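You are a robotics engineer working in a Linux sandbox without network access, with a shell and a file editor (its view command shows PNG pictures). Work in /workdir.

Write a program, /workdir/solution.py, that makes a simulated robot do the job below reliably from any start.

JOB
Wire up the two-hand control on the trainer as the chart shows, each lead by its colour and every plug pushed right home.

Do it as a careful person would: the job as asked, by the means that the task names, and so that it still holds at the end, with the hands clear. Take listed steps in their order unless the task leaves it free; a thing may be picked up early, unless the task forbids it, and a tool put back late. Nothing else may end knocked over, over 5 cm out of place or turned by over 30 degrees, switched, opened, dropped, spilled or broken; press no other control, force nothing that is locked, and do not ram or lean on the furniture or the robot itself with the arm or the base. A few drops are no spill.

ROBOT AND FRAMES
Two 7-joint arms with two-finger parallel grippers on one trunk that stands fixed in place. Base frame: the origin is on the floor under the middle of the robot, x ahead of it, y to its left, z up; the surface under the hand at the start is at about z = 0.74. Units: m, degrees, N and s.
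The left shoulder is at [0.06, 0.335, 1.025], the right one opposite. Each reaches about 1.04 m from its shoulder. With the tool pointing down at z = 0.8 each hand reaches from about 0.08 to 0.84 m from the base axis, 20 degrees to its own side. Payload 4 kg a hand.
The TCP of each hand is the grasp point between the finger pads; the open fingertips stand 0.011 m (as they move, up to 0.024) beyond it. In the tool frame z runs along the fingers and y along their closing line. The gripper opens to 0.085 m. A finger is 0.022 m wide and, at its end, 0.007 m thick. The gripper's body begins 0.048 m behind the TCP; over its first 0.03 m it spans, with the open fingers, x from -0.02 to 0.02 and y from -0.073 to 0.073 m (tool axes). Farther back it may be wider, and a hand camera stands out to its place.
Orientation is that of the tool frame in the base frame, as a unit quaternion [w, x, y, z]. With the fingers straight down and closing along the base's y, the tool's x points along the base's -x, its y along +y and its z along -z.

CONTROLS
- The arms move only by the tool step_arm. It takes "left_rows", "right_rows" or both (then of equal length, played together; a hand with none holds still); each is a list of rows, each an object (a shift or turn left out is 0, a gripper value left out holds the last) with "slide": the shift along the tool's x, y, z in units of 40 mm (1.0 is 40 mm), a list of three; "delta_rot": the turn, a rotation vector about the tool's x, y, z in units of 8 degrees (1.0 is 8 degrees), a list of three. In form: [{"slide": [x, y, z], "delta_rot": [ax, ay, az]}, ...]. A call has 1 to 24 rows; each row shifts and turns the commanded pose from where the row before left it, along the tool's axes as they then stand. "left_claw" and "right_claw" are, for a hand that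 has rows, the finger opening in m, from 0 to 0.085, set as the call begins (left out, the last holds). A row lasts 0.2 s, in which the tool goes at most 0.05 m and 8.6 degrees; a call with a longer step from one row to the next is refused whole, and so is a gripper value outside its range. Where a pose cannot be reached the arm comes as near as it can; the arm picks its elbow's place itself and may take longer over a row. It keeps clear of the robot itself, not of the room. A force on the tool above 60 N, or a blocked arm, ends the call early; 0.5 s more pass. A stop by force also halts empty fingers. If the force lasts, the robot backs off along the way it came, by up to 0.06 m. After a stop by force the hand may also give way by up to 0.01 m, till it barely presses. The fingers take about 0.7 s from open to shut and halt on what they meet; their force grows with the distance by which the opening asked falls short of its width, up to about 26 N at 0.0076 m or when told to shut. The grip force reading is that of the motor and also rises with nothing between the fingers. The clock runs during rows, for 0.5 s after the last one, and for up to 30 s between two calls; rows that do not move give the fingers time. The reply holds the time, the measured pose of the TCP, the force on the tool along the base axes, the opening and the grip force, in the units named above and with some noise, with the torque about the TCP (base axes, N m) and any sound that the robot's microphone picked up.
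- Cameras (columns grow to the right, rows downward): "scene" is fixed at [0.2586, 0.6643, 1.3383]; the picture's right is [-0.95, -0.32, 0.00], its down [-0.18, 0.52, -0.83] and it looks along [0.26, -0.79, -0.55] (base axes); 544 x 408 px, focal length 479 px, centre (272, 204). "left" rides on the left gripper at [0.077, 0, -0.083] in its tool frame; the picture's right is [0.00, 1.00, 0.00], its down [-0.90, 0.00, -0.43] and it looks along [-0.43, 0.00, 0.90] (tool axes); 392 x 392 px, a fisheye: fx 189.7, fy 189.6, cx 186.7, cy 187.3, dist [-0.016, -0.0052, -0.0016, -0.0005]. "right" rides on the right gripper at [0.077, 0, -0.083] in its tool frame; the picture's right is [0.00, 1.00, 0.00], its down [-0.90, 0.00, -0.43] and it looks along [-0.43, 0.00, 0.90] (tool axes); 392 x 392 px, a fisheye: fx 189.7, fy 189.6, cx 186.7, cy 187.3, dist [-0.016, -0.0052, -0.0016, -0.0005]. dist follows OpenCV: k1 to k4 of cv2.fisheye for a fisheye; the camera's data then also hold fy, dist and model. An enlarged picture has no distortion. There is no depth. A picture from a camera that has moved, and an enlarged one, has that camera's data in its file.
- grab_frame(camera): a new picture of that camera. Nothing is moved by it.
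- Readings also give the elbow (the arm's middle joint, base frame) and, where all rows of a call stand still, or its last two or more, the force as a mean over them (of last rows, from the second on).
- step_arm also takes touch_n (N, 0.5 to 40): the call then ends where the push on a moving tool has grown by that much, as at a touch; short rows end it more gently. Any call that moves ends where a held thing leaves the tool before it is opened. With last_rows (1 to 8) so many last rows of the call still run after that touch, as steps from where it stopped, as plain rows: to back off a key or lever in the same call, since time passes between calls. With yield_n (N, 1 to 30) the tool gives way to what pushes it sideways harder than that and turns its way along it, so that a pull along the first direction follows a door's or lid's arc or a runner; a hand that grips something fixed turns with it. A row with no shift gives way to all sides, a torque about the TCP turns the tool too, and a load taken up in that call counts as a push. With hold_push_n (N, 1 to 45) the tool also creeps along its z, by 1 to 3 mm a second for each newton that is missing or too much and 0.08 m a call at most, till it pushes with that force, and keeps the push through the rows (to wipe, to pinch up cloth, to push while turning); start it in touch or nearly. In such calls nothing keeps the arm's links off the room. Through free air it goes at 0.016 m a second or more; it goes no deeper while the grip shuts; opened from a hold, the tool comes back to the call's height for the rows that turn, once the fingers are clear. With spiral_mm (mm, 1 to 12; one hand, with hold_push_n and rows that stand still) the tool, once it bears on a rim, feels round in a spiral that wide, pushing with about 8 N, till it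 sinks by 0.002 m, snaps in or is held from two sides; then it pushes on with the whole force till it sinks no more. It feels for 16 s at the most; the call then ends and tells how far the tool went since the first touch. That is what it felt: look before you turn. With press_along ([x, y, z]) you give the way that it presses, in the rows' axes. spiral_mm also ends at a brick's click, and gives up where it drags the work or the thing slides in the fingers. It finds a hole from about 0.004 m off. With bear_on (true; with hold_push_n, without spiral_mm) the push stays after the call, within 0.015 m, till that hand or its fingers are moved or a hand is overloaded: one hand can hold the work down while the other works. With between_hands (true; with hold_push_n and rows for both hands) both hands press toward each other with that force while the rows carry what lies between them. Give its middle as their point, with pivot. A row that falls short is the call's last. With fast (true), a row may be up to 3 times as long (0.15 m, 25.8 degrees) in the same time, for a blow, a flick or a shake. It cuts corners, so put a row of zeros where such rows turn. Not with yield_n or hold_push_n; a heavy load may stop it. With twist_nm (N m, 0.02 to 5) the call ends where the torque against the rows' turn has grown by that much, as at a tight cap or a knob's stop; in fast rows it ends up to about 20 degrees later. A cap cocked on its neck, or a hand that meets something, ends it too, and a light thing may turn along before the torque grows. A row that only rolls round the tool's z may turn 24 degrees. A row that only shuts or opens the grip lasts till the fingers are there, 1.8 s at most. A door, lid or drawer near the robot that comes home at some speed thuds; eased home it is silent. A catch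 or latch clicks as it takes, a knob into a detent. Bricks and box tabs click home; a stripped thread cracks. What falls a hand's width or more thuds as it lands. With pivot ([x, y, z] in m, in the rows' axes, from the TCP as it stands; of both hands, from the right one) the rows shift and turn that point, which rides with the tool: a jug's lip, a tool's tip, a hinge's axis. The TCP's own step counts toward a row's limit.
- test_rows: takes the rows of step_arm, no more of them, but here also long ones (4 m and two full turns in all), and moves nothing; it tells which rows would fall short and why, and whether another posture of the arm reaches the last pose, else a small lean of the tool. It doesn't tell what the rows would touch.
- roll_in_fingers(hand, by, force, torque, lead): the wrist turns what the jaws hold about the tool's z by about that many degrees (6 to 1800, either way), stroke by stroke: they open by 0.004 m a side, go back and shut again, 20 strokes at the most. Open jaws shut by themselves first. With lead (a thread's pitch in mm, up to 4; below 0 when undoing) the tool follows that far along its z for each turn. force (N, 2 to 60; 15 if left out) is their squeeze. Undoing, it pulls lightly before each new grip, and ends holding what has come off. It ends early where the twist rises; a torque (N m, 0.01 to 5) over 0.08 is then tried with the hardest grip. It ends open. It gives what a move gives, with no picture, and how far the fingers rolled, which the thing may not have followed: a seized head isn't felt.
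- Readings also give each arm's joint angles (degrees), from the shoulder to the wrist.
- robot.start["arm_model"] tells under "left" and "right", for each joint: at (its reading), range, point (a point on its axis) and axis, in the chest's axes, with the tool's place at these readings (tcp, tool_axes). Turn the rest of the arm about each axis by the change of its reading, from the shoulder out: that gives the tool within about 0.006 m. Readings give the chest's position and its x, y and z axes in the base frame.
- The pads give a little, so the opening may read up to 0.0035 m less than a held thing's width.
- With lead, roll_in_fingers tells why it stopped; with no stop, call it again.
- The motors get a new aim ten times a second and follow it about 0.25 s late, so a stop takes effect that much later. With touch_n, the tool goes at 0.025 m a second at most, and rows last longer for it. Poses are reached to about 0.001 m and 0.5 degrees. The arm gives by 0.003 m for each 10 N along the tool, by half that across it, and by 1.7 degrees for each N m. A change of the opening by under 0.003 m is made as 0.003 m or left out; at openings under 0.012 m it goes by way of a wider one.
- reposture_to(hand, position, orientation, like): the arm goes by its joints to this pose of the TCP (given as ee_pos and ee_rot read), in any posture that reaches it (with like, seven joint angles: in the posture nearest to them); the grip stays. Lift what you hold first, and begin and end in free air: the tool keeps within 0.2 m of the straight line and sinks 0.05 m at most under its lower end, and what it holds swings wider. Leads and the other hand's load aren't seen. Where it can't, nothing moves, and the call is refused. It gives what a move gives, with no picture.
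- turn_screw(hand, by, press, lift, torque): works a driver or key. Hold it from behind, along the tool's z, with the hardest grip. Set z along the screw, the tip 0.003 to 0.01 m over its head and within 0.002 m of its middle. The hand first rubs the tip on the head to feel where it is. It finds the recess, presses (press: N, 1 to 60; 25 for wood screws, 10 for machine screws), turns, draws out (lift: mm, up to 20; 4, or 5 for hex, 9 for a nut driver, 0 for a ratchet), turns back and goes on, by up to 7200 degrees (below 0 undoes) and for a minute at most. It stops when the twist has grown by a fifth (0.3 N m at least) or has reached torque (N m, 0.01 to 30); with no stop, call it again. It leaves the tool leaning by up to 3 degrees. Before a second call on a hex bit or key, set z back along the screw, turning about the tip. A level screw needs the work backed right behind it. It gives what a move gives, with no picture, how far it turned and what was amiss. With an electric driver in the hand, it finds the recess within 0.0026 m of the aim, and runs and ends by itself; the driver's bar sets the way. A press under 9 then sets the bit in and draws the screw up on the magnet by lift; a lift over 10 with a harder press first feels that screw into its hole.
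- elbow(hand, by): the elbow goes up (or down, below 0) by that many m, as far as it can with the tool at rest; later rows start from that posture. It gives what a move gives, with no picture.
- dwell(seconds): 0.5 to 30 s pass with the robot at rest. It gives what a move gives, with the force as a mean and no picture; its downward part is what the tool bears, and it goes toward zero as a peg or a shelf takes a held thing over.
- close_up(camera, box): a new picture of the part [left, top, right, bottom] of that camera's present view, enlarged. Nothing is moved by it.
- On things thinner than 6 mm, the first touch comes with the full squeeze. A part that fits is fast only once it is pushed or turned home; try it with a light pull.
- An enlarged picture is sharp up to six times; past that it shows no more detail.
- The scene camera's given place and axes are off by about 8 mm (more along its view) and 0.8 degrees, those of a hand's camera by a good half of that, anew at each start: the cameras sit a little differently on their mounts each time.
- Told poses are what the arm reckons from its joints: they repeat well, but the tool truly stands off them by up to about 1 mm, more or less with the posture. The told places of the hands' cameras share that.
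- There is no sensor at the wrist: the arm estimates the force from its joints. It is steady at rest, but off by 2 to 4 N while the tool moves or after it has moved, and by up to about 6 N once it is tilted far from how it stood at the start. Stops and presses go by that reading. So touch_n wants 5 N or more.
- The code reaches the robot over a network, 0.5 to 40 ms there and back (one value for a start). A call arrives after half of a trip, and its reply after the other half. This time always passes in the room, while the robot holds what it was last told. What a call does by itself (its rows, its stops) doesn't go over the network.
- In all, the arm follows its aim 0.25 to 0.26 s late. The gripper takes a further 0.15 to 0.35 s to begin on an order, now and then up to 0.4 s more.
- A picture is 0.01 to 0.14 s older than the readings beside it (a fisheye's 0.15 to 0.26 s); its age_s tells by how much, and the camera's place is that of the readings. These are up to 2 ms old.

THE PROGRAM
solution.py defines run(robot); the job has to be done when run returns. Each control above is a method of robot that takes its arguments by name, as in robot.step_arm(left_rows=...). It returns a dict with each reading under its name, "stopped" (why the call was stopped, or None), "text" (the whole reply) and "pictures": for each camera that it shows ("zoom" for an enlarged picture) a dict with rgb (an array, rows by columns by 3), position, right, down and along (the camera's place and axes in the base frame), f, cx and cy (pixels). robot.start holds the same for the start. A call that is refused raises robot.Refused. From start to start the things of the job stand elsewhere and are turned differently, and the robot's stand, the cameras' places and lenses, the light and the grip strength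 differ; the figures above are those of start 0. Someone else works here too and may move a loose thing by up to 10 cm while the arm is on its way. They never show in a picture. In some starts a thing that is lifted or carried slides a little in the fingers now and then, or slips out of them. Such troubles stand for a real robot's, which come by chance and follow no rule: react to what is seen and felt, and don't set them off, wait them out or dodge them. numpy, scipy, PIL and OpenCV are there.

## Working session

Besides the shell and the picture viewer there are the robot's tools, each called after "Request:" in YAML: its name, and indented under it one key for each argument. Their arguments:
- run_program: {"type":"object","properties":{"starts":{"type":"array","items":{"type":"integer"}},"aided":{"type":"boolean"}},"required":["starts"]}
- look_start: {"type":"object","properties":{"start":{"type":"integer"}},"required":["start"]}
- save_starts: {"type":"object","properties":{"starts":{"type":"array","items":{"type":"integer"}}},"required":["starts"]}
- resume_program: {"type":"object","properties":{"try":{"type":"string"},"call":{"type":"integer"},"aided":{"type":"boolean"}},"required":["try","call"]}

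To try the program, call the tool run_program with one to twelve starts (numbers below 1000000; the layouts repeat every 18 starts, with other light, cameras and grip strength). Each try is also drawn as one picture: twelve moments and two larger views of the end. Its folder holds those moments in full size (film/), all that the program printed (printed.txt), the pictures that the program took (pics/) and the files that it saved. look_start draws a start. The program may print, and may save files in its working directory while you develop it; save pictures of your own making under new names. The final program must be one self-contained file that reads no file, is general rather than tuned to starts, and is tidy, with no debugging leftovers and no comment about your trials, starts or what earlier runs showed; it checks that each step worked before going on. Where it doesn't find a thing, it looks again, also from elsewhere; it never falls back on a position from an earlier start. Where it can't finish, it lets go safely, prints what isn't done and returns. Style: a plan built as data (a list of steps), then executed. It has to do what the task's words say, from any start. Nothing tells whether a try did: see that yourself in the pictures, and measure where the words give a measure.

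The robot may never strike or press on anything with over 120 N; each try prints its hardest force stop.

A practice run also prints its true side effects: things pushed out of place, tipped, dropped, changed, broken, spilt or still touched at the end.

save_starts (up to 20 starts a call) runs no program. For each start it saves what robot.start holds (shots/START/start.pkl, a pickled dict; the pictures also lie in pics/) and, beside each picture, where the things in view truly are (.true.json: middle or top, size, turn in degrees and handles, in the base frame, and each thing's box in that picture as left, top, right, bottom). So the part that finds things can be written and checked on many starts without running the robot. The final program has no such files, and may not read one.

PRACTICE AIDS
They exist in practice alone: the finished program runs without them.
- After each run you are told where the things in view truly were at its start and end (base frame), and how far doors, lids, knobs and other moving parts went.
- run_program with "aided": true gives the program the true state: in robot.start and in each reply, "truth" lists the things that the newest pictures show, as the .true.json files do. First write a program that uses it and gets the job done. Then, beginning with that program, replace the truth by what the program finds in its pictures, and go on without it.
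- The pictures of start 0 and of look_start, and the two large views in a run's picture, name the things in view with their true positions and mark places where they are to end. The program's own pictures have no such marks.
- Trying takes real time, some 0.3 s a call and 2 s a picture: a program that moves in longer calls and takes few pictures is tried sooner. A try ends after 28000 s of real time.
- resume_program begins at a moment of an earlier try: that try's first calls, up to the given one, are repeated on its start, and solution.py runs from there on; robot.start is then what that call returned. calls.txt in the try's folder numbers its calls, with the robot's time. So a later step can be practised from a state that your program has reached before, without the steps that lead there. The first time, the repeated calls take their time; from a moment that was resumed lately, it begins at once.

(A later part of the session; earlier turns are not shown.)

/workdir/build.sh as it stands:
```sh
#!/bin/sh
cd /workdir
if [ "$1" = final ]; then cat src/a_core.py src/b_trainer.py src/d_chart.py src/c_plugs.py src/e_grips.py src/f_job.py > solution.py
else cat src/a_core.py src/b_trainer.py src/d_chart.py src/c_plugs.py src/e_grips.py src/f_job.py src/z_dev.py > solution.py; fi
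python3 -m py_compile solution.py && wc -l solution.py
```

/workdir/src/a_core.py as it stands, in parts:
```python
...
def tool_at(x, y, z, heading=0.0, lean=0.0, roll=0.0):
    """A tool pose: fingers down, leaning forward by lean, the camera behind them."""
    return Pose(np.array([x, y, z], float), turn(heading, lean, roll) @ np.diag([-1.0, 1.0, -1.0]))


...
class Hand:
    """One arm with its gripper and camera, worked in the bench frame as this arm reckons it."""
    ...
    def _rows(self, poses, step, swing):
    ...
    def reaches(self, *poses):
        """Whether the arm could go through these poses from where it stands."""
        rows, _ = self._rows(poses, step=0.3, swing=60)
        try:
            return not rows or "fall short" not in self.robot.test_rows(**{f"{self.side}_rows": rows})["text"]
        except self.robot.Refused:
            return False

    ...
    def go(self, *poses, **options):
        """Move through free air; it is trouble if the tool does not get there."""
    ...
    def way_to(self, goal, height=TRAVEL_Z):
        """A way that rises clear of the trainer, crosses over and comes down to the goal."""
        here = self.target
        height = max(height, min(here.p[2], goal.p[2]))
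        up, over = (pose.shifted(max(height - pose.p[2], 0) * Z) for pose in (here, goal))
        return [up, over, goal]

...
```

```bash
cd /workdir && grep -n "==" runs/012_start21/log.txt | head -30; awk '/== connect blue SUPPLY/{f=1} f' runs/012_start21/log.txt | cut -c1-190 | grep -v "move left {'step': 0.002}\|move right {'step': 0.002}" | head -150
```

```text
3:[42] == connect black LEFT KEY 14
19:[85] == aside
29:[121] == connect blue SUPPLY 0V
45:[158] == connect blue VALVE A2
61:[196] == connect yellow VALVE A1
76:[245] == connect yellow RIGHT KEY 14
92:[283] == connect black RIGHT KEY 11
126:[399] == connect black RIGHT KEY 11
160:[511] == connect black RIGHT KEY 11
186:[588] == connect black RIGHT KEY 11
205:[651] == connect black RIGHT KEY 11
220:[673] == connect red SUPPLY 24V
236:[716] == connect red LEFT KEY 11
252:[756] == connect red LEFT KEY 11
254:[757] == connect black LEFT KEY 14
256:[758] == connect red SUPPLY 24V
258:[760] == connect blue SUPPLY 0V
260:[762] == connect blue VALVE A2
262:[763] == connect yellow VALVE A1
264:[773] == connect black RIGHT KEY 11
280:[796] == connect black RIGHT KEY 11
303:[859] == connect black RIGHT KEY 11
326:[915] == connect yellow RIGHT KEY 14
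[121] == connect blue SUPPLY 0V
[123] search ('blue', 1) ['(-79.0,-55.4,6.5 h10.0 r0.0)', '(-74.0,-114.4,6.5 h0.0 r0.0)']
[126]   fit v27 blue  (-81.3,-55.4,6.7 h8.1 r1.9) 0.99
[126]   fit v27 blue  (-81.3,-55.4,6.7 h8.1 r1.8) 0.99
[126]   fit v27 blue  (-99.7,-55.6,6.2 h172.7 r-0.2) 0.15
[126] grip right (-81.3,-55.4,6.7 h8.1 r1.8) along -3 skew 0 lean -2 roll 0 w 29 z 29.0 
[128]   fit v29 blue  (-81.5,-54.8,6.6 h8.1 r-0.1) 1.00
[136] held (3.4,0.0,-22.6 h0.0 r-0.1) 0.0133
[142]   fit v30 blue held (3.1,0.4,-22.8 h-0.1 r-0.1) 1.00
[144]   fit v31 blue held (2.8,0.5,-22.8 h-0.1 r-0.1) 1.00
[144]   socket [-0.1  0.2  0.1] 1.00
[146] start (-34.6,25.2,62.8 h0.1 r-0.0)
[153] push True heard: snap end (-18.2,26.0,62.5 h0.1 r-0.0)
[158]   fit v32 blue  (-15.0,26.4,39.7 h-0.0 r-0.7) 1.00
[158] == connect blue VALVE A2
[159] search ('blue', -1) ['(-76.4,-91.9,6.5 h-50.0 r-0.0)']
[162]   fit v34 blue  (-77.5,-89.9,5.7 h-48.3 r0.7) 1.00
[162]   fit v34 blue  (-77.5,-89.9,5.8 h-48.2 r0.5) 1.00
[162]   fit v34 blue  (-125.2,-45.5,6.4 h143.9 r0.2) 0.16
[162] grip right (-77.5,-89.9,5.8 h-48.2 r0.5) along -3 skew -0 lean -0 roll -1 w 29 z 25.7 
[166]   fit v36 blue  (-77.6,-89.4,6.4 h-48.5 r0.4) 1.00
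[174] held (2.9,0.0,-19.6 h0.0 r0.4) 0.0133
[179]   fit v37 blue held (3.9,0.7,-19.8 h-0.1 r-0.0) 0.92
[181]   fit v38 blue held (3.8,0.7,-19.9 h0.0 r0.1) 0.92
[181]   socket [-0.   0.4  0.2] 0.95
[185] start (-35.3,-26.4,60.5 h-0.1 r0.0)
[191] push True heard: snap end (-18.4,-25.8,59.6 h0.0 r-0.1)
[196]   fit v39 blue  (-14.6,-25.9,40.0 h-0.2 r-0.5) 1.00
[196] == connect yellow VALVE A1
[199] search ('yellow', 1) ['(4.1,-286.2,6.5 h20.0 r0.0)', '(37.1,-359.2,6.5 h20.0 r0.0)']
[201]   fit v41 yellow  (1.7,-286.1,5.1 h23.1 r-0.4) 0.97
[201]   fit v41 yellow  (1.7,-286.1,5.1 h23.1 r-0.4) 0.97
[201] grip right (1.7,-286.1,5.1 h23.1 r-0.4) along -3 skew -0 lean 0 roll 3 w 29 z 25.7 
[205]   fit v43 yellow  (1.4,-285.9,5.9 h23.5 r0.4) 1.00
[216] held (2.9,0.0,-20.6 h0.0 r0.3) 0.0133
[227]   fit v44 yellow held (2.9,0.3,-20.0 h-0.0 r1.6) 1.00
[230]   fit v45 yellow held (2.8,0.5,-20.1 h-0.1 r1.6) 1.00
[230]   socket [-0.1  0.3  0.4] 1.00
[233] start (-34.2,-62.0,60.5 h-0.2 r-1.7)
[240] push True heard: snap end (-16.8,-61.9,59.8 h-0.2 r-1.9)
[245]   fit v46 yellow  (-14.6,-62.2,39.8 h-0.3 r-0.5) 1.00
[245] == connect yellow RIGHT KEY 14
[247] search ('yellow', -1) ['(-106.9,-220.0,6.5 h-60.0 r-0.0)']
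[249]   fit v48 yellow  (-107.5,-219.8,6.2 h-64.1 r1.2) 0.97
[249]   fit v48 yellow  (-107.5,-219.8,6.1 h-64.1 r1.2) 1.00
[249]   fit v48 yellow  (-135.0,-175.2,6.4 h125.8 r0.0) 0.16
[249] grip right (-107.5,-219.8,6.1 h-64.1 r1.2) along -3 skew -0 lean -1 roll -4 w 29 z 25.7 
[254]   fit v50 yellow  (-108.0,-219.2,6.2 h-64.5 r0.6) 1.00
[262] held (2.8,0.0,-19.6 h0.0 r0.7) 0.0129
[266]   fit v51 yellow held (3.1,0.5,-19.7 h-0.2 r0.4) 0.97
[269]   fit v52 yellow held (3.5,0.5,-19.7 h-0.2 r0.5) 1.00
[269]   socket [-0.1 -0.1  0.8] 0.94
[272] start (-34.9,-183.7,60.4 h0.0 r-0.7)
[279] push True heard: snap end (-17.2,-183.6,59.4 h0.0 r-0.5)
[283]   fit v53 yellow  (-14.1,-183.3,40.0 h-0.1 r-0.4) 1.00
[283] == connect black RIGHT KEY 11
[285] search ('black', -1) ['(-102.7,69.8,6.5 h20.0 r0.0)', '(-282.7,-43.2,6.5 h-90.0 r-0.0)', '(-150.7,46.8,6.5 h-150.0 r-0.0)']
[294]   fit v55 black  (-102.8,71.4,6.4 h21.4 r1.9) 0.99
[294]   fit v55 black  (-102.8,71.4,6.4 h21.4 r1.9) 0.99
[294]   fit v55 black  (-160.2,44.0,6.4 h-149.4 r0.4) 0.24
[294] grip left (-102.8,71.4,6.4 h21.4 r1.9) along -3 skew 0 lean -2 roll 1 w 29 z 25.7 
[298]   fit v57 black  (-102.5,72.5,5.6 h21.5 r1.5) 1.00
[306] held (2.8,0.0,-19.9 h0.0 r1.4) 0.0129
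[306] lay_down (-0.09, np.float64(0.05300569623132878))
[317] search ('black', -1) ['(-91.3,51.7,6.5 h20.0 r0.0)', '(-284.3,85.7,6.5 h80.0 r0.0)', '(-284.3,70.7,6.5 h-80.0 r-0.0)']
[320]   fit v60 black  (-92.9,51.2,6.5 h21.0 r2.1) 0.99
[320]   fit v60 black  (-92.9,51.2,6.5 h21.0 r2.2) 0.99
[320]   fit v60 black  (-145.7,26.3,6.4 h-150.8 r0.5) 0.25
[320] grip left (-92.9,51.2,6.5 h21.0 r2.2) along -3 skew 0 lean -2 roll 2 w 29 z 25.7 
[324]   fit v62 black  (-92.6,51.4,5.8 h21.2 r1.7) 1.00
[332] held (3.2,0.0,-20.0 h0.0 r1.6) 0.0133
[332] lay_down (-0.09, np.float64(0.0321227753777666))
[344] search ('black', -1) ['(-92.5,65.3,6.5 h30.0 r0.0)', '(-284.5,86.3,6.5 h80.0 r0.0)', '(-284.5,70.3,6.5 h-80.0 r-0.0)']
[348]   fit v65 black  (-93.7,63.3,6.3 h25.0 r2.1) 1.00
[348]   fit v65 black  (-93.7,63.3,6.3 h25.0 r2.1) 1.00
[348]   fit v65 black  (-151.6,41.6,6.4 h-163.6 r-0.2) 0.31
[348] grip left (-93.7,63.3,6.3 h25.0 r2.1) along -3 skew 0 lean -2 roll 2 w 29 z 25.7 
[352]   fit v67 black  (-93.4,63.6,5.5 h25.2 r1.2) 1.00
[360] held (2.7,0.0,-19.7 h0.0 r1.0) 0.0129
[360] lay_down (-0.09, np.float64(0.043738217271404256))
[372] search ('black', -1) ['(-90.9,58.4,6.5 h20.0 r0.0)', '(-284.9,86.4,6.5 h80.0 r0.0)', '(-284.9,70.4,6.5 h-80.0 r-0.0)']
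[375]   fit v70 black  (-92.8,58.8,6.9 h23.4 r2.1) 0.99
[375]   fit v70 black  (-92.8,58.8,6.9 h23.4 r2.1) 0.99
[375]   fit v70 black  (-150.6,39.6,6.1 h-167.0 r0.1) 0.30
[375] grip left (-92.8,58.8,6.9 h23.4 r2.1) along -3 skew 0 lean -2 roll 2 w 29 z 25.7 
[379]   fit v72 black  (-93.1,59.3,5.9 h23.5 r1.2) 1.00
[387] held (3.2,0.0,-20.2 h0.0 r1.0) 0.0129
[387] lay_down (-0.09, np.float64(0.03907971418324649))
[398] !! let_go the black plug found no good hold
[399] == connect black RIGHT KEY 11
[400] search ('black', -1) ['(-92.0,53.3,6.5 h20.0 r0.0)', '(-284.0,70.3,6.5 h-80.0 r-0.0)', '(-284.0,87.3,6.5 h80.0 r0.0)']
[403]   fit v75 black  (-92.5,54.1,6.8 h22.1 r2.0) 0.99
[403]   fit v75 black  (-92.5,54.1,6.8 h22.1 r2.1) 0.99
[403]   fit v75 black  (-146.9,27.2,6.4 h-149.5 r0.5) 0.22
[403] grip left (-92.5,54.1,6.8 h22.1 r2.1) along -3 skew 0 lean -2 roll 2 w 29 z 25.7 
[407]   fit v77 black  (-92.6,54.7,5.8 h22.3 r1.3) 1.00
[415] held (2.6,0.0,-19.5 h0.0 r1.5) 0.0133
[415] lay_down (-0.09, np.float64(0.034833929282269874))
[427] search ('black', -1) ['(-92.1,50.4,6.5 h20.0 r0.0)', '(-285.1,70.4,6.5 h-80.0 r-0.0)', '(-285.1,86.4,6.5 h80.0 r0.0)']
[431]   fit v80 black  (-93.0,50.0,6.6 h20.2 r2.2) 0.99
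[431]   fit v80 black  (-93.0,50.0,6.6 h20.2 r2.2) 0.99
[431]   fit v80 black  (-149.3,24.0,6.4 h-149.8 r0.4) 0.26
[431] grip left (-93.0,50.0,6.6 h20.2 r2.2) along -3 skew 0 lean -2 roll 2 w 29 z 25.7 
[435]   fit v82 black  (-93.3,50.5,5.7 h20.2 r1.7) 1.00
[443] held (2.4,0.0,-19.5 h0.0 r1.5) 0.0129
[443] lay_down (-0.09, np.float64(0.03004724231592128))
[455] search ('black', -1) ['(-92.1,60.7,6.5 h20.0 r0.0)', '(-284.1,86.7,6.5 h80.0 r0.0)', '(-284.1,70.7,6.5 h-80.0 r-0.0)']
[459]   fit v85 black  (-93.3,61.5,6.5 h24.3 r2.1) 0.99
[459]   fit v85 black  (-93.3,61.5,6.6 h24.3 r2.1) 0.99
[459]   fit v85 black  (-156.1,39.9,6.2 h-168.5 r0.3) 0.31
[459] grip left (-93.3,61.5,6.5 h24.3 r2.1) along -3 skew 0 lean -2 roll 2 w 29 z 25.7 
[463]   fit v87 black  (-93.5,62.1,5.9 h24.5 r1.2) 1.00
[471] held (3.2,0.0,-20.3 h0.0 r1.1) 0.0129
[471] lay_down (-0.09, np.float64(0.04258629946014569))
[483] search ('black', -1) ['(-90.2,57.6,6.5 h20.0 r0.0)', '(-284.2,86.6,6.5 h80.0 r0.0)', '(-284.2,70.6,6.5 h-80.0 r-0.0)']
[487]   fit v90 black  (-91.3,57.8,6.7 h23.4 r2.2) 0.99
[487]   fit v90 black  (-91.3,57.8,6.6 h23.4 r2.2) 0.99
[487]   fit v90 black  (-149.0,38.6,6.1 h-167.1 r0.2) 0.24
[487] grip left (-91.3,57.8,6.6 h23.4 r2.2) along -3 skew 0 lean -2 roll 2 w 29 z 25.7 
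[491]   fit v92 black  (-92.9,58.1,5.7 h23.5 r1.0) 1.00
[499] held (3.7,0.0,-20.6 h0.0 r0.9) 0.0129
[499] lay_down (-0.09, np.float64(0.038584660255153114))
[510] !! let_go the black plug found no good hold
[511] == connect black RIGHT KEY 11
[512] search ('black', -1) ['(-90.6,53.3,6.5 h20.0 r0.0)', '(-285.6,86.3,6.5 h80.0 r0.0)', '(-285.6,71.3,6.5 h-80.0 r-0.0)']
[516]   fit v95 black  (-91.8,53.7,6.8 h22.4 r1.8) 0.99
[516]   fit v95 black  (-91.8,53.7,6.8 h22.4 r1.8) 0.99
[516]   fit v95 black  (-144.1,27.4,6.4 h-149.5 r0.5) 0.28
[516] grip left (-91.8,53.7,6.8 h22.4 r1.8) along -3 skew 0 lean -2 roll 2 w 29 z 25.7 
[520]   fit v97 black  (-91.8,54.0,5.8 h22.6 r1.0) 1.00
[528] held (3.3,0.0,-19.7 h0.0 r1.0) 0.0133
[528] lay_down (-0.09, np.float64(0.033551400162809164))
[540] search ('black', -1) ['(-92.1,49.3,6.5 h20.0 r0.0)', '(-285.1,87.3,6.5 h80.0 r0.0)', '(-285.1,71.3,6.5 h-80.0 r-0.0)']
[543]   fit v100 black  (-93.1,48.1,6.7 h19.8 r2.1) 0.99
[543]   fit v100 black  (-93.1,48.1,6.7 h19.8 r2.0) 0.99
[543]   fit v100 black  (-145.9,24.4,6.4 h-152.0 r0.6) 0.27
[543] grip left (-93.1,48.1,6.7 h19.8 r2.0) along -3 skew 0 lean -2 roll 2 w 29 z 29.0 
[547]   fit v102 black  (-93.2,48.6,5.5 h19.9 r1.6) 1.00
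[555] held (2.2,0.0,-23.8 h0.0 r1.4) 0.0133
[555] lay_down (-0.09, np.float64(0.02882861044987149))
[566] search ('black', -1) ['(-76.7,32.4,6.5 h20.0 r0.0)', '(-285.7,86.4,6.5 h80.0 r0.0)', '(-285.7,70.4,6.5 h-80.0 r-0.0)']
[570]   fit v105 black  (-77.6,31.7,6.6 h20.8 r0.5) 0.86
[570]   fit v105 black  (-77.6,31.7,6.5 h20.8 r0.5) 0.86
[570]   fit v105 black  (-124.3,9.4,6.2 h-151.3 r0.4) 0.34
[570] grip left (-77.6,31.7,6.5 h20.8 r0.5) along -3 skew 0 lean -1 roll 2 w 29 z 29.0 
[573]   fit v107 black  (-77.9,31.9,6.2 h21.0 r1.3) 0.84
[582]   move left {'step': 0.02, 'touch_n': 10} (-81.7,32.8,82.2 h21.5 r0.4) F [ 4.1 -3.5 -3.3] w 0.0133 stopped in row 5 (left hand): the force on the tool changed by as much as was asked; 
[582] !! let_go the left hand was stopped: stopped in row 5 (left hand): the force on the tool changed by as much as was asked; the commanded pose now lies on the row's line, as far along as
[585]   move left {'step': 0.005, 'touch_n': 6} (-89.6,31.9,59.8 h21.7 r0.6) F [ 1.  -0.3  0.5] w 0.0018 stopped in row 7 (left hand): the force on the tool changed by as much as was asked; 
[588] == connect black RIGHT KEY 11
```

View /workdir/runs/012_start21/film.png

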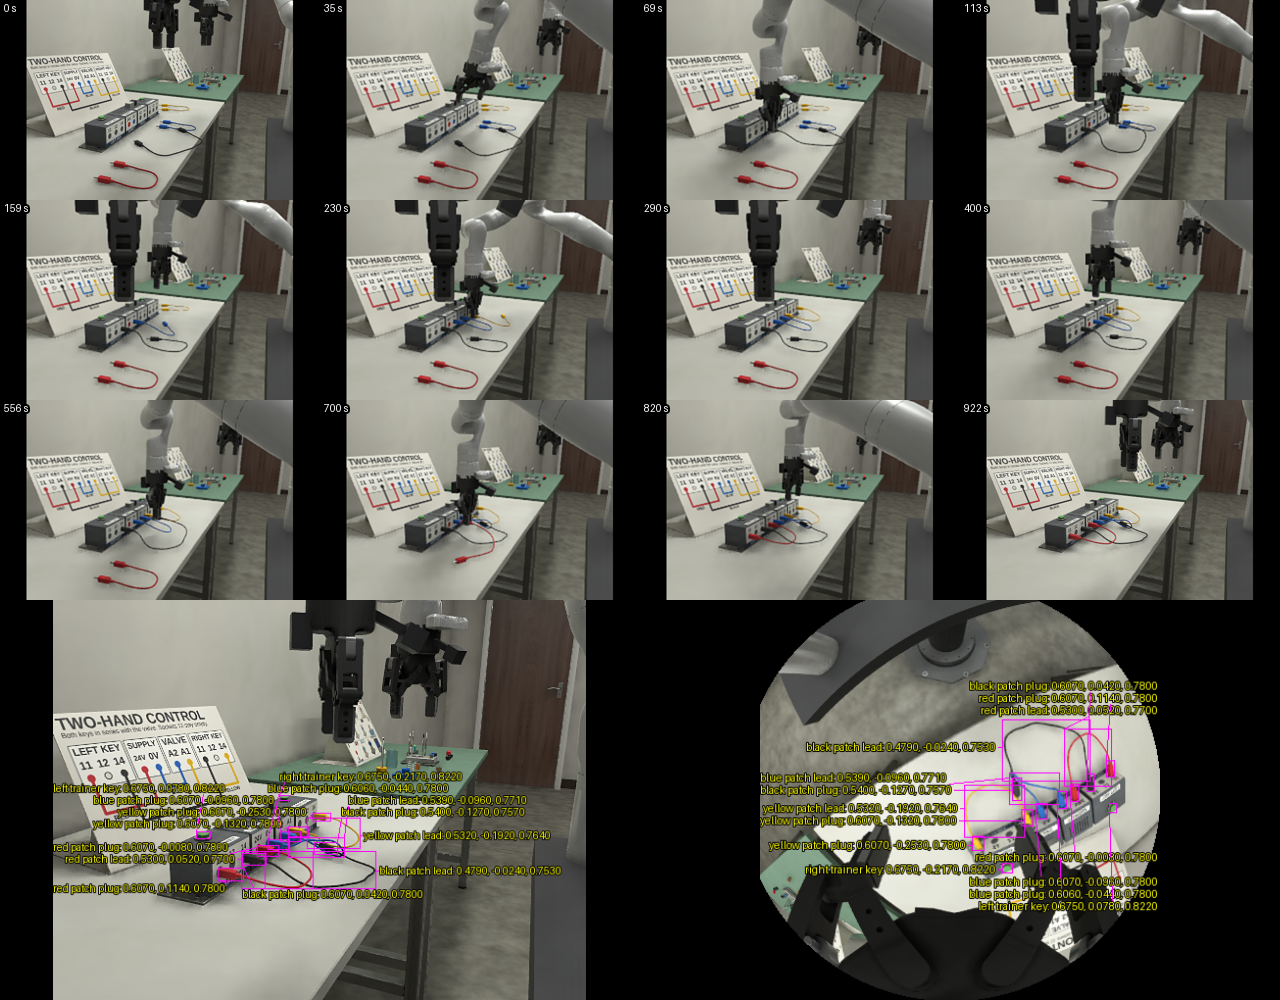

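```bash
cd /workdir && head -3 runs/012_start21/calls.txt | cut -c1-300; awk '$0 ~ /30[0-9]\.[0-9] s/' runs/012_start21/calls.txt | cut -c1-220 | head -20; sed -n 186,220p runs/012_start21/log.txt | cut -c1-200
```

```text
1 3.3 s step_arm
2 3.3 s test_rows
3 6.2 s step_arm
227 300.6 s step_arm
228 302.5 s step_arm
229 305.8 s step_arm
230 305.8 s test_rows
231 305.8 s test_rows
232 307.6 s step_arm
233 307.7 s grab_frame
[588] == connect black RIGHT KEY 11
[590] search ('black', -1) ['(-74.5,41.4,6.5 h30.0 r0.0)', '(-285.5,86.4,6.5 h80.0 r0.0)', '(-285.5,70.4,6.5 h-80.0 r-0.0)']
[593]   fit v109 black  (-76.5,39.9,6.8 h33.7 r1.4) 0.84
[593]   fit v109 black  (-65.7,46.6,5.5 h28.5 r0.1) 0.37
[593]   fit v109 black  (-117.1,18.6,6.1 h-155.2 r0.2) 0.20
[593] grip left (-76.5,39.9,6.8 h33.7 r1.4) along -6 skew -10 lean -2 roll 3 w 33 z 29.0 
[597]   fit v111 black  (-77.8,39.9,6.2 h33.2 r0.8) 0.80
[605] held (5.8,0.0,-22.7 h0.0 r0.9) 0.0133
[605] lay_down (-0.09, np.float64(0.01935606054522836))
[626] search ('black', -1) ['(-92.5,16.9,6.5 h10.0 r0.0)', '(-283.5,-41.1,6.5 h-90.0 r-0.0)', '(-286.2,85.9,6.5 h80.0 r0.0)']
[629]   fit v115 black  (-93.6,17.8,7.7 h10.7 r1.8) 0.98
[629]   fit v115 black  (-93.6,17.8,7.7 h10.7 r1.7) 0.98
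[629]   fit v115 black  (-144.5,3.7,6.3 h-161.3 r0.3) 0.25
[629] grip right (-93.6,17.8,7.7 h10.7 r1.7) along -3 skew 0 lean -2 roll 0 w 29 z 29.0 
[632]   fit v117 black  (-93.1,17.4,6.3 h10.6 r1.1) 0.99
[640] held (3.1,0.0,-23.9 h0.0 r0.9) 0.0133
[645]   move right {'step': 0.02, 'touch_n': 10} (-91.6,-68.9,86.1 h3.2 r0.2) F [ 3.   4.2 -2.5] w 0.0129 stopped in row 6 (right hand): the force on the tool changed by as much as was asked; the comm
[645] !! let_go the right hand was stopped: stopped in row 6 (right hand): the force on the tool changed by as much as was asked; the commanded pose now lies on the row's line, as far along as the too
[648]   move right {'step': 0.005, 'touch_n': 6} (-92.2,-69.3,40.5 h3.1 r0.4) F [ 2.1  3.8 -1.9] w 0.0129 stopped in row 12 (right hand): the force on the tool changed by as much as was asked; the com
[651] == connect black RIGHT KEY 11
[653] search ('black', -1) ['(-76.9,-55.1,6.5 h-10.0 r-0.0)', '(-92.9,-56.1,6.5 h-180.0 r-0.0)', '(-281.9,-43.1,6.5 h-90.0 r-0.0)']
[656]   fit v119 black  (-81.3,-56.4,14.1 h-10.2 r-1.7) 0.50
[656]   fit v119 black  (-81.3,-56.4,14.1 h-10.2 r-1.7) 0.50
[657]   fit v120 black  (-94.1,-55.2,7.3 h-175.2 r-0.2) 0.21
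[657]   fit v120 black  (-80.7,-56.5,13.8 h-10.3 r0.2) 0.47
[657]   fit v120 black  (-135.0,-50.9,6.0 h175.0 r0.2) 0.30
[660]   fit v121 black  (-284.5,-45.4,6.7 h-85.9 r0.2) 0.06
[660]   fit v121 black  (-251.4,5.1,6.4 h100.3 r0.1) 0.14
[660]   fit v121 black  (-273.7,-91.5,6.4 h173.7 r0.5) 0.09
[663]   fit v122 black  (-135.9,-50.8,5.7 h174.3 r0.9) 0.31
[663]   fit v122 black  (-84.6,-54.5,6.7 h-10.6 r0.8) 0.33
[672]   fit v123 black  (-285.4,-19.6,6.5 h79.2 r-0.0) 0.05
[672]   fit v123 black  (-252.5,21.1,6.7 h89.8 r0.5) 0.33
[672] !! let_go no loose black plug can be taken
[673] == connect red SUPPLY 24V
```

```bash
cd /workdir && python3 - <<'E'
import pickle
s=pickle.load(open('shots/3/start.pkl','rb'))
import pprint
pprint.pprint(s['arm_model'],width=200,compact=True)
print({k:v for k,v in s.items() if k not in('pictures','arm_model','text')})
E
```

```text
{'left': {'at': [22.01, 24.34, -17.14, 79.59, 7.14, 77.13, 140.63],
          'axis': [[0.0, 0.0, -1.0], [0.3747, 0.9271, 0.0], [0.3822, -0.1545, 0.9111], [0.6071, 0.7853, -0.1215], [0.7543, -0.6176, -0.2229], [0.6334, 0.7738, -0.0004], [-0.0004, -0.0002, -1.0]],
          'point': [[0.06, 0.33, -0.1284], [0.062, 0.335, 0.0], [0.1448, 0.3084, 0.1917], [0.2213, 0.2709, 0.3841], [0.3747, 0.1372, 0.3384], [0.4545, 0.0716, 0.3148], [0.4543, 0.0714, 0.1474]],
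          'range': [[-175.0, 175.0], [-126.0, 126.0], [-175.0, 175.0], [2.0, 145.0], [-175.0, 175.0], [-117.0, 117.0], [-175.0, 175.0]],
          'slides': [False, False, False, False, False, False, False],
          'tcp': [0.4543, 0.0714, 0.0053],
          'tool_axes': [[-1.0, -0.0011, 0.0004], [-0.0011, 1.0, -0.0002], [-0.0004, -0.0002, -1.0]]},
 'right': {'at': [-40.78, 18.04, -76.86, 87.48, 17.56, 88.28, 144.14],
           'axis': [[0.0, 0.0, 1.0], [0.6532, 0.7572, 0.0], [-0.2345, 0.2022, -0.9509], [-0.5526, 0.777, 0.3015], [-0.8093, -0.5867, 0.0285], [-0.5869, 0.8097, -0.0001], [-0.0013, -0.0009, 1.0]],
           'point': [[0.06, -0.33, -0.1284], [0.0565, -0.3341, 0.0], [0.1017, -0.3814, 0.2], [0.1475, -0.419, 0.402], [0.3126, -0.2918, 0.398], [0.3983, -0.2295, 0.395], [0.3984, -0.2292, 0.2275]],
           'range': [[-175.0, 175.0], [-126.0, 126.0], [-175.0, 175.0], [2.0, 145.0], [-175.0, 175.0], [-117.0, 117.0], [-175.0, 175.0]],
           'slides': [False, False, False, False, False, False, False],
           'tcp': [0.3986, -0.2291, 0.0855],
           'tool_axes': [[-1.0, -0.0013, -0.0013], [-0.0013, 1.0, 0.0009], [0.0013, 0.0009, -1.0]]}}
{'stopped': None, 'time_s': 0.0, 'left_ee_pos': [0.4542, 0.0714, 1.0301], 'left_ee_rot': [0.0, -0.001, 1.0, 0.0], 'left_force': [0.0, 0.0, 0.0], 'left_torque': [0.0, 0.0, 0.0], 'left_width': 0.0851, 'left_finger_force': 0.0, 'left_joint angles': [22.0, 24.3, -17.1, 79.6, 7.1, 77.1, 140.6], 'left_elbow': [0.221, 0.2709, 1.409], 'right_ee_pos': [0.3989, -0.2289, 1.1102], 'right_ee_rot': [0.001, -0.001, 1.0, 0.0], 'right_force': [0.0, 0.0, 0.0], 'right_torque': [0.0, 0.0, 0.0], 'right_width': 0.0851, 'right_finger_force': 0.1, 'right_joint angles': [-40.8, 18.0, -76.9, 87.5, 17.6, 88.3, 144.1], 'right_elbow': [0.148, -0.4188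, 1.4269], 'chest position': [0.0, 0.0002, 1.0246], 'chest axes': [[1.0, 0.0004, 0.0], [-0.0004, 1.0, 0.0], [0.0, 0.0, 1.0]]}
```

```bash
cd /workdir && cat src/a_core.py > solution.py && cat >> solution.py <<'E'
def run(robot):
    H=[Hand(robot,'left'),Hand(robot,'right')]
    f=open('log.txt','w')
    for h in H:
        o=H[h is H[0]]
        o.go(*o.way_to(tool_at(0.36,0.46*o.outward,0.28,30*o.outward),height=0.2))
        h.go(*h.way_to(tool_at(0.45,0.05*h.outward,0.17)))
        shown=0
        for x in (0.33,0.42,0.51,0.60):
            row=[]
            for y in (0.1,0.0,-0.06,-0.12,-0.18,-0.24):
                y=y*h.outward
                lo,hi=-40,60
                for _ in range(5):
                    m=(lo+hi)/2
                    g=tool_at(x,y,0.045,-m*h.outward)
                    ok=h.reaches(*h.way_to(g))
                    if not ok and x==0.60 and abs(y)==0.18 and shown<2:
                        shown+=1
                        print(m,robot.test_rows(**{f"{h.side}_rows":h._rows(h.way_to(g),0.3,60)[0]})['text'],file=f)
                    if ok: lo=m
                    else: hi=m
                row.append(f"y{y:+.2f}:{lo:5.0f}")
            print(h.side,x,*row,file=f,flush=True)
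E
```

```text
(no output)
```

Request:
run_program:
  starts: [21]

```text
start 21: the program ran to its end; ended at 16 s after 248 calls; force stops 0; side effects: none; picture: runs/013_start21/film.png
truly, at the start (base frame, m): red patch lead middle [0.449, 0.237, 0.743]; red patch plug middle [0.533, 0.204, 0.746], turned -85.0 degrees; red patch plug middle [0.526, 0.283, 0.746], turned -85.0 degrees; black patch lead middle [0.421, 0.01, 0.742]; black patch plug middle [0.55, 0.057, 0.746], turned -117.0 degrees; black patch plug middle [0.46, -0.122, 0.746], turned -117.0 degrees; yellow patch lead middle [0.564, -0.424, 0.743]; yellow patch plug middle [0.654, -0.428, 0.746], turned -66.0 degrees; yellow patch plug middle [0.622, -0.355, 0.746], turned -66.0 degrees; blue patch lead middle [0.464, -0.167, 0.743]; blue patch plug middle [0.547, -0.183, 0.746], turned -82.0 degrees; blue patch plug middle [0.538, -0.124, 0.746], turned -82.0 degrees; left trainer key middle [0.675, 0.078, 0.822], slid to -0.0 (shut 0.0, open 0.004); right trainer key middle [0.675, -0.217, 0.822], slid to -0.0 (shut 0.0, open 0.004)
truly, at the end (base frame, m): red patch lead middle [0.449, 0.237, 0.743]; red patch plug middle [0.533, 0.204, 0.746], turned -85.0 degrees; red patch plug middle [0.526, 0.283, 0.746], turned -85.0 degrees; black patch lead middle [0.421, 0.01, 0.742]; black patch plug middle [0.55, 0.057, 0.746], turned -117.0 degrees; black patch plug middle [0.46, -0.122, 0.746], turned -117.0 degrees; yellow patch lead middle [0.564, -0.424, 0.743]; yellow patch plug middle [0.654, -0.428, 0.746], turned -66.0 degrees; yellow patch plug middle [0.622, -0.355, 0.746], turned -66.0 degrees; blue patch lead middle [0.464, -0.167, 0.743]; blue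 patch plug middle [0.547, -0.183, 0.746], turned -82.0 degrees; blue patch plug middle [0.538, -0.124, 0.746], turned -82.0 degrees; left trainer key middle [0.675, 0.078, 0.822], slid to -0.0 (shut 0.0, open 0.004); right trainer key middle [0.675, -0.217, 0.822], slid to -0.0 (shut 0.0, open 0.004); wiring chart middle [0.892, -0.099, 0.873], turned -100.0 degrees
truly, parts that move: left trainer key slides from 0 (shut) to 4 (open) mm: -0 at the start, -0 to -0 on the way, -0 at the end; right trainer key slides from 0 (shut) to 4 (open) mm: -0 at the start, -0 to -0 on the way, -0 at the end
```

```bash
cd /workdir && cat runs/013_start21/log.txt | cut -c1-700; ./build.sh
```

```text
left 0.33 y+0.10:   57 y+0.00:   57 y-0.06:   57 y-0.12:   57 y-0.18:   57 y-0.24:   57
left 0.42 y+0.10:   57 y+0.00:   57 y-0.06:   57 y-0.12:   57 y-0.18:   57 y-0.24:   57
left 0.51 y+0.10:   57 y+0.00:   57 y-0.06:   57 y-0.12:   57 y-0.18:   57 y-0.24:  -40
10.0 left hand would fall short: row 1, 2 (row 1: joint 4 at its end (1 is at the shoulder); short by 0.023 m and 1.0 degrees; no clear posture reaches the last pose from here; it does with the tool turned by [-3.0, -15.0, 0.0] degrees about the base axes)
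-15.0 left hand would fall short: row 1, 2 (row 1: joint 4 at its end (1 is at the shoulder); short by 0.023 m and 1.0 degrees; no clear posture reaches the last pose from here; it does with the tool turned by [-14.0, -4.0, 0.0] degrees about the base axes)
left 0.6 y+0.10:   57 y+0.00:   57 y-0.06:   57 y-0.12:   51 y-0.18:  -40 y-0.24:  -40
right 0.33 y-0.10:   57 y-0.00:   57 y+0.06:   57 y+0.12:   57 y+0.18:   57 y+0.24:   57
right 0.42 y-0.10:   57 y-0.00:   57 y+0.06:   57 y+0.12:   57 y+0.18:   57 y+0.24:   57
right 0.51 y-0.10:   57 y-0.00:   57 y+0.06:   57 y+0.12:   57 y+0.18:   57 y+0.24:  -40
10.0 right hand would fall short: row 1, 2 (row 1: joint 4 at its end (1 is at the shoulder); short by 0.023 m and 1.0 degrees; no clear posture reaches the last pose from here; it does with the tool turned by [12.0, -9.0, 0.0] degrees about the base axes)
-15.0 right hand would fall short: row 1, 2 (row 1: joint 4 at its end (1 is at the shoulder); short by 0.023 m and 1.0 degrees; no clear posture reaches the last pose from here; it does with the tool turned by [14.0, -4.0, 0.0] degrees about the base axes)
right 0.6 y-0.10:   57 y-0.00:   57 y+0.06:   57 y+0.12:   51 y+0.18:  -40 y+0.24:  -40
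1210 solution.py
```

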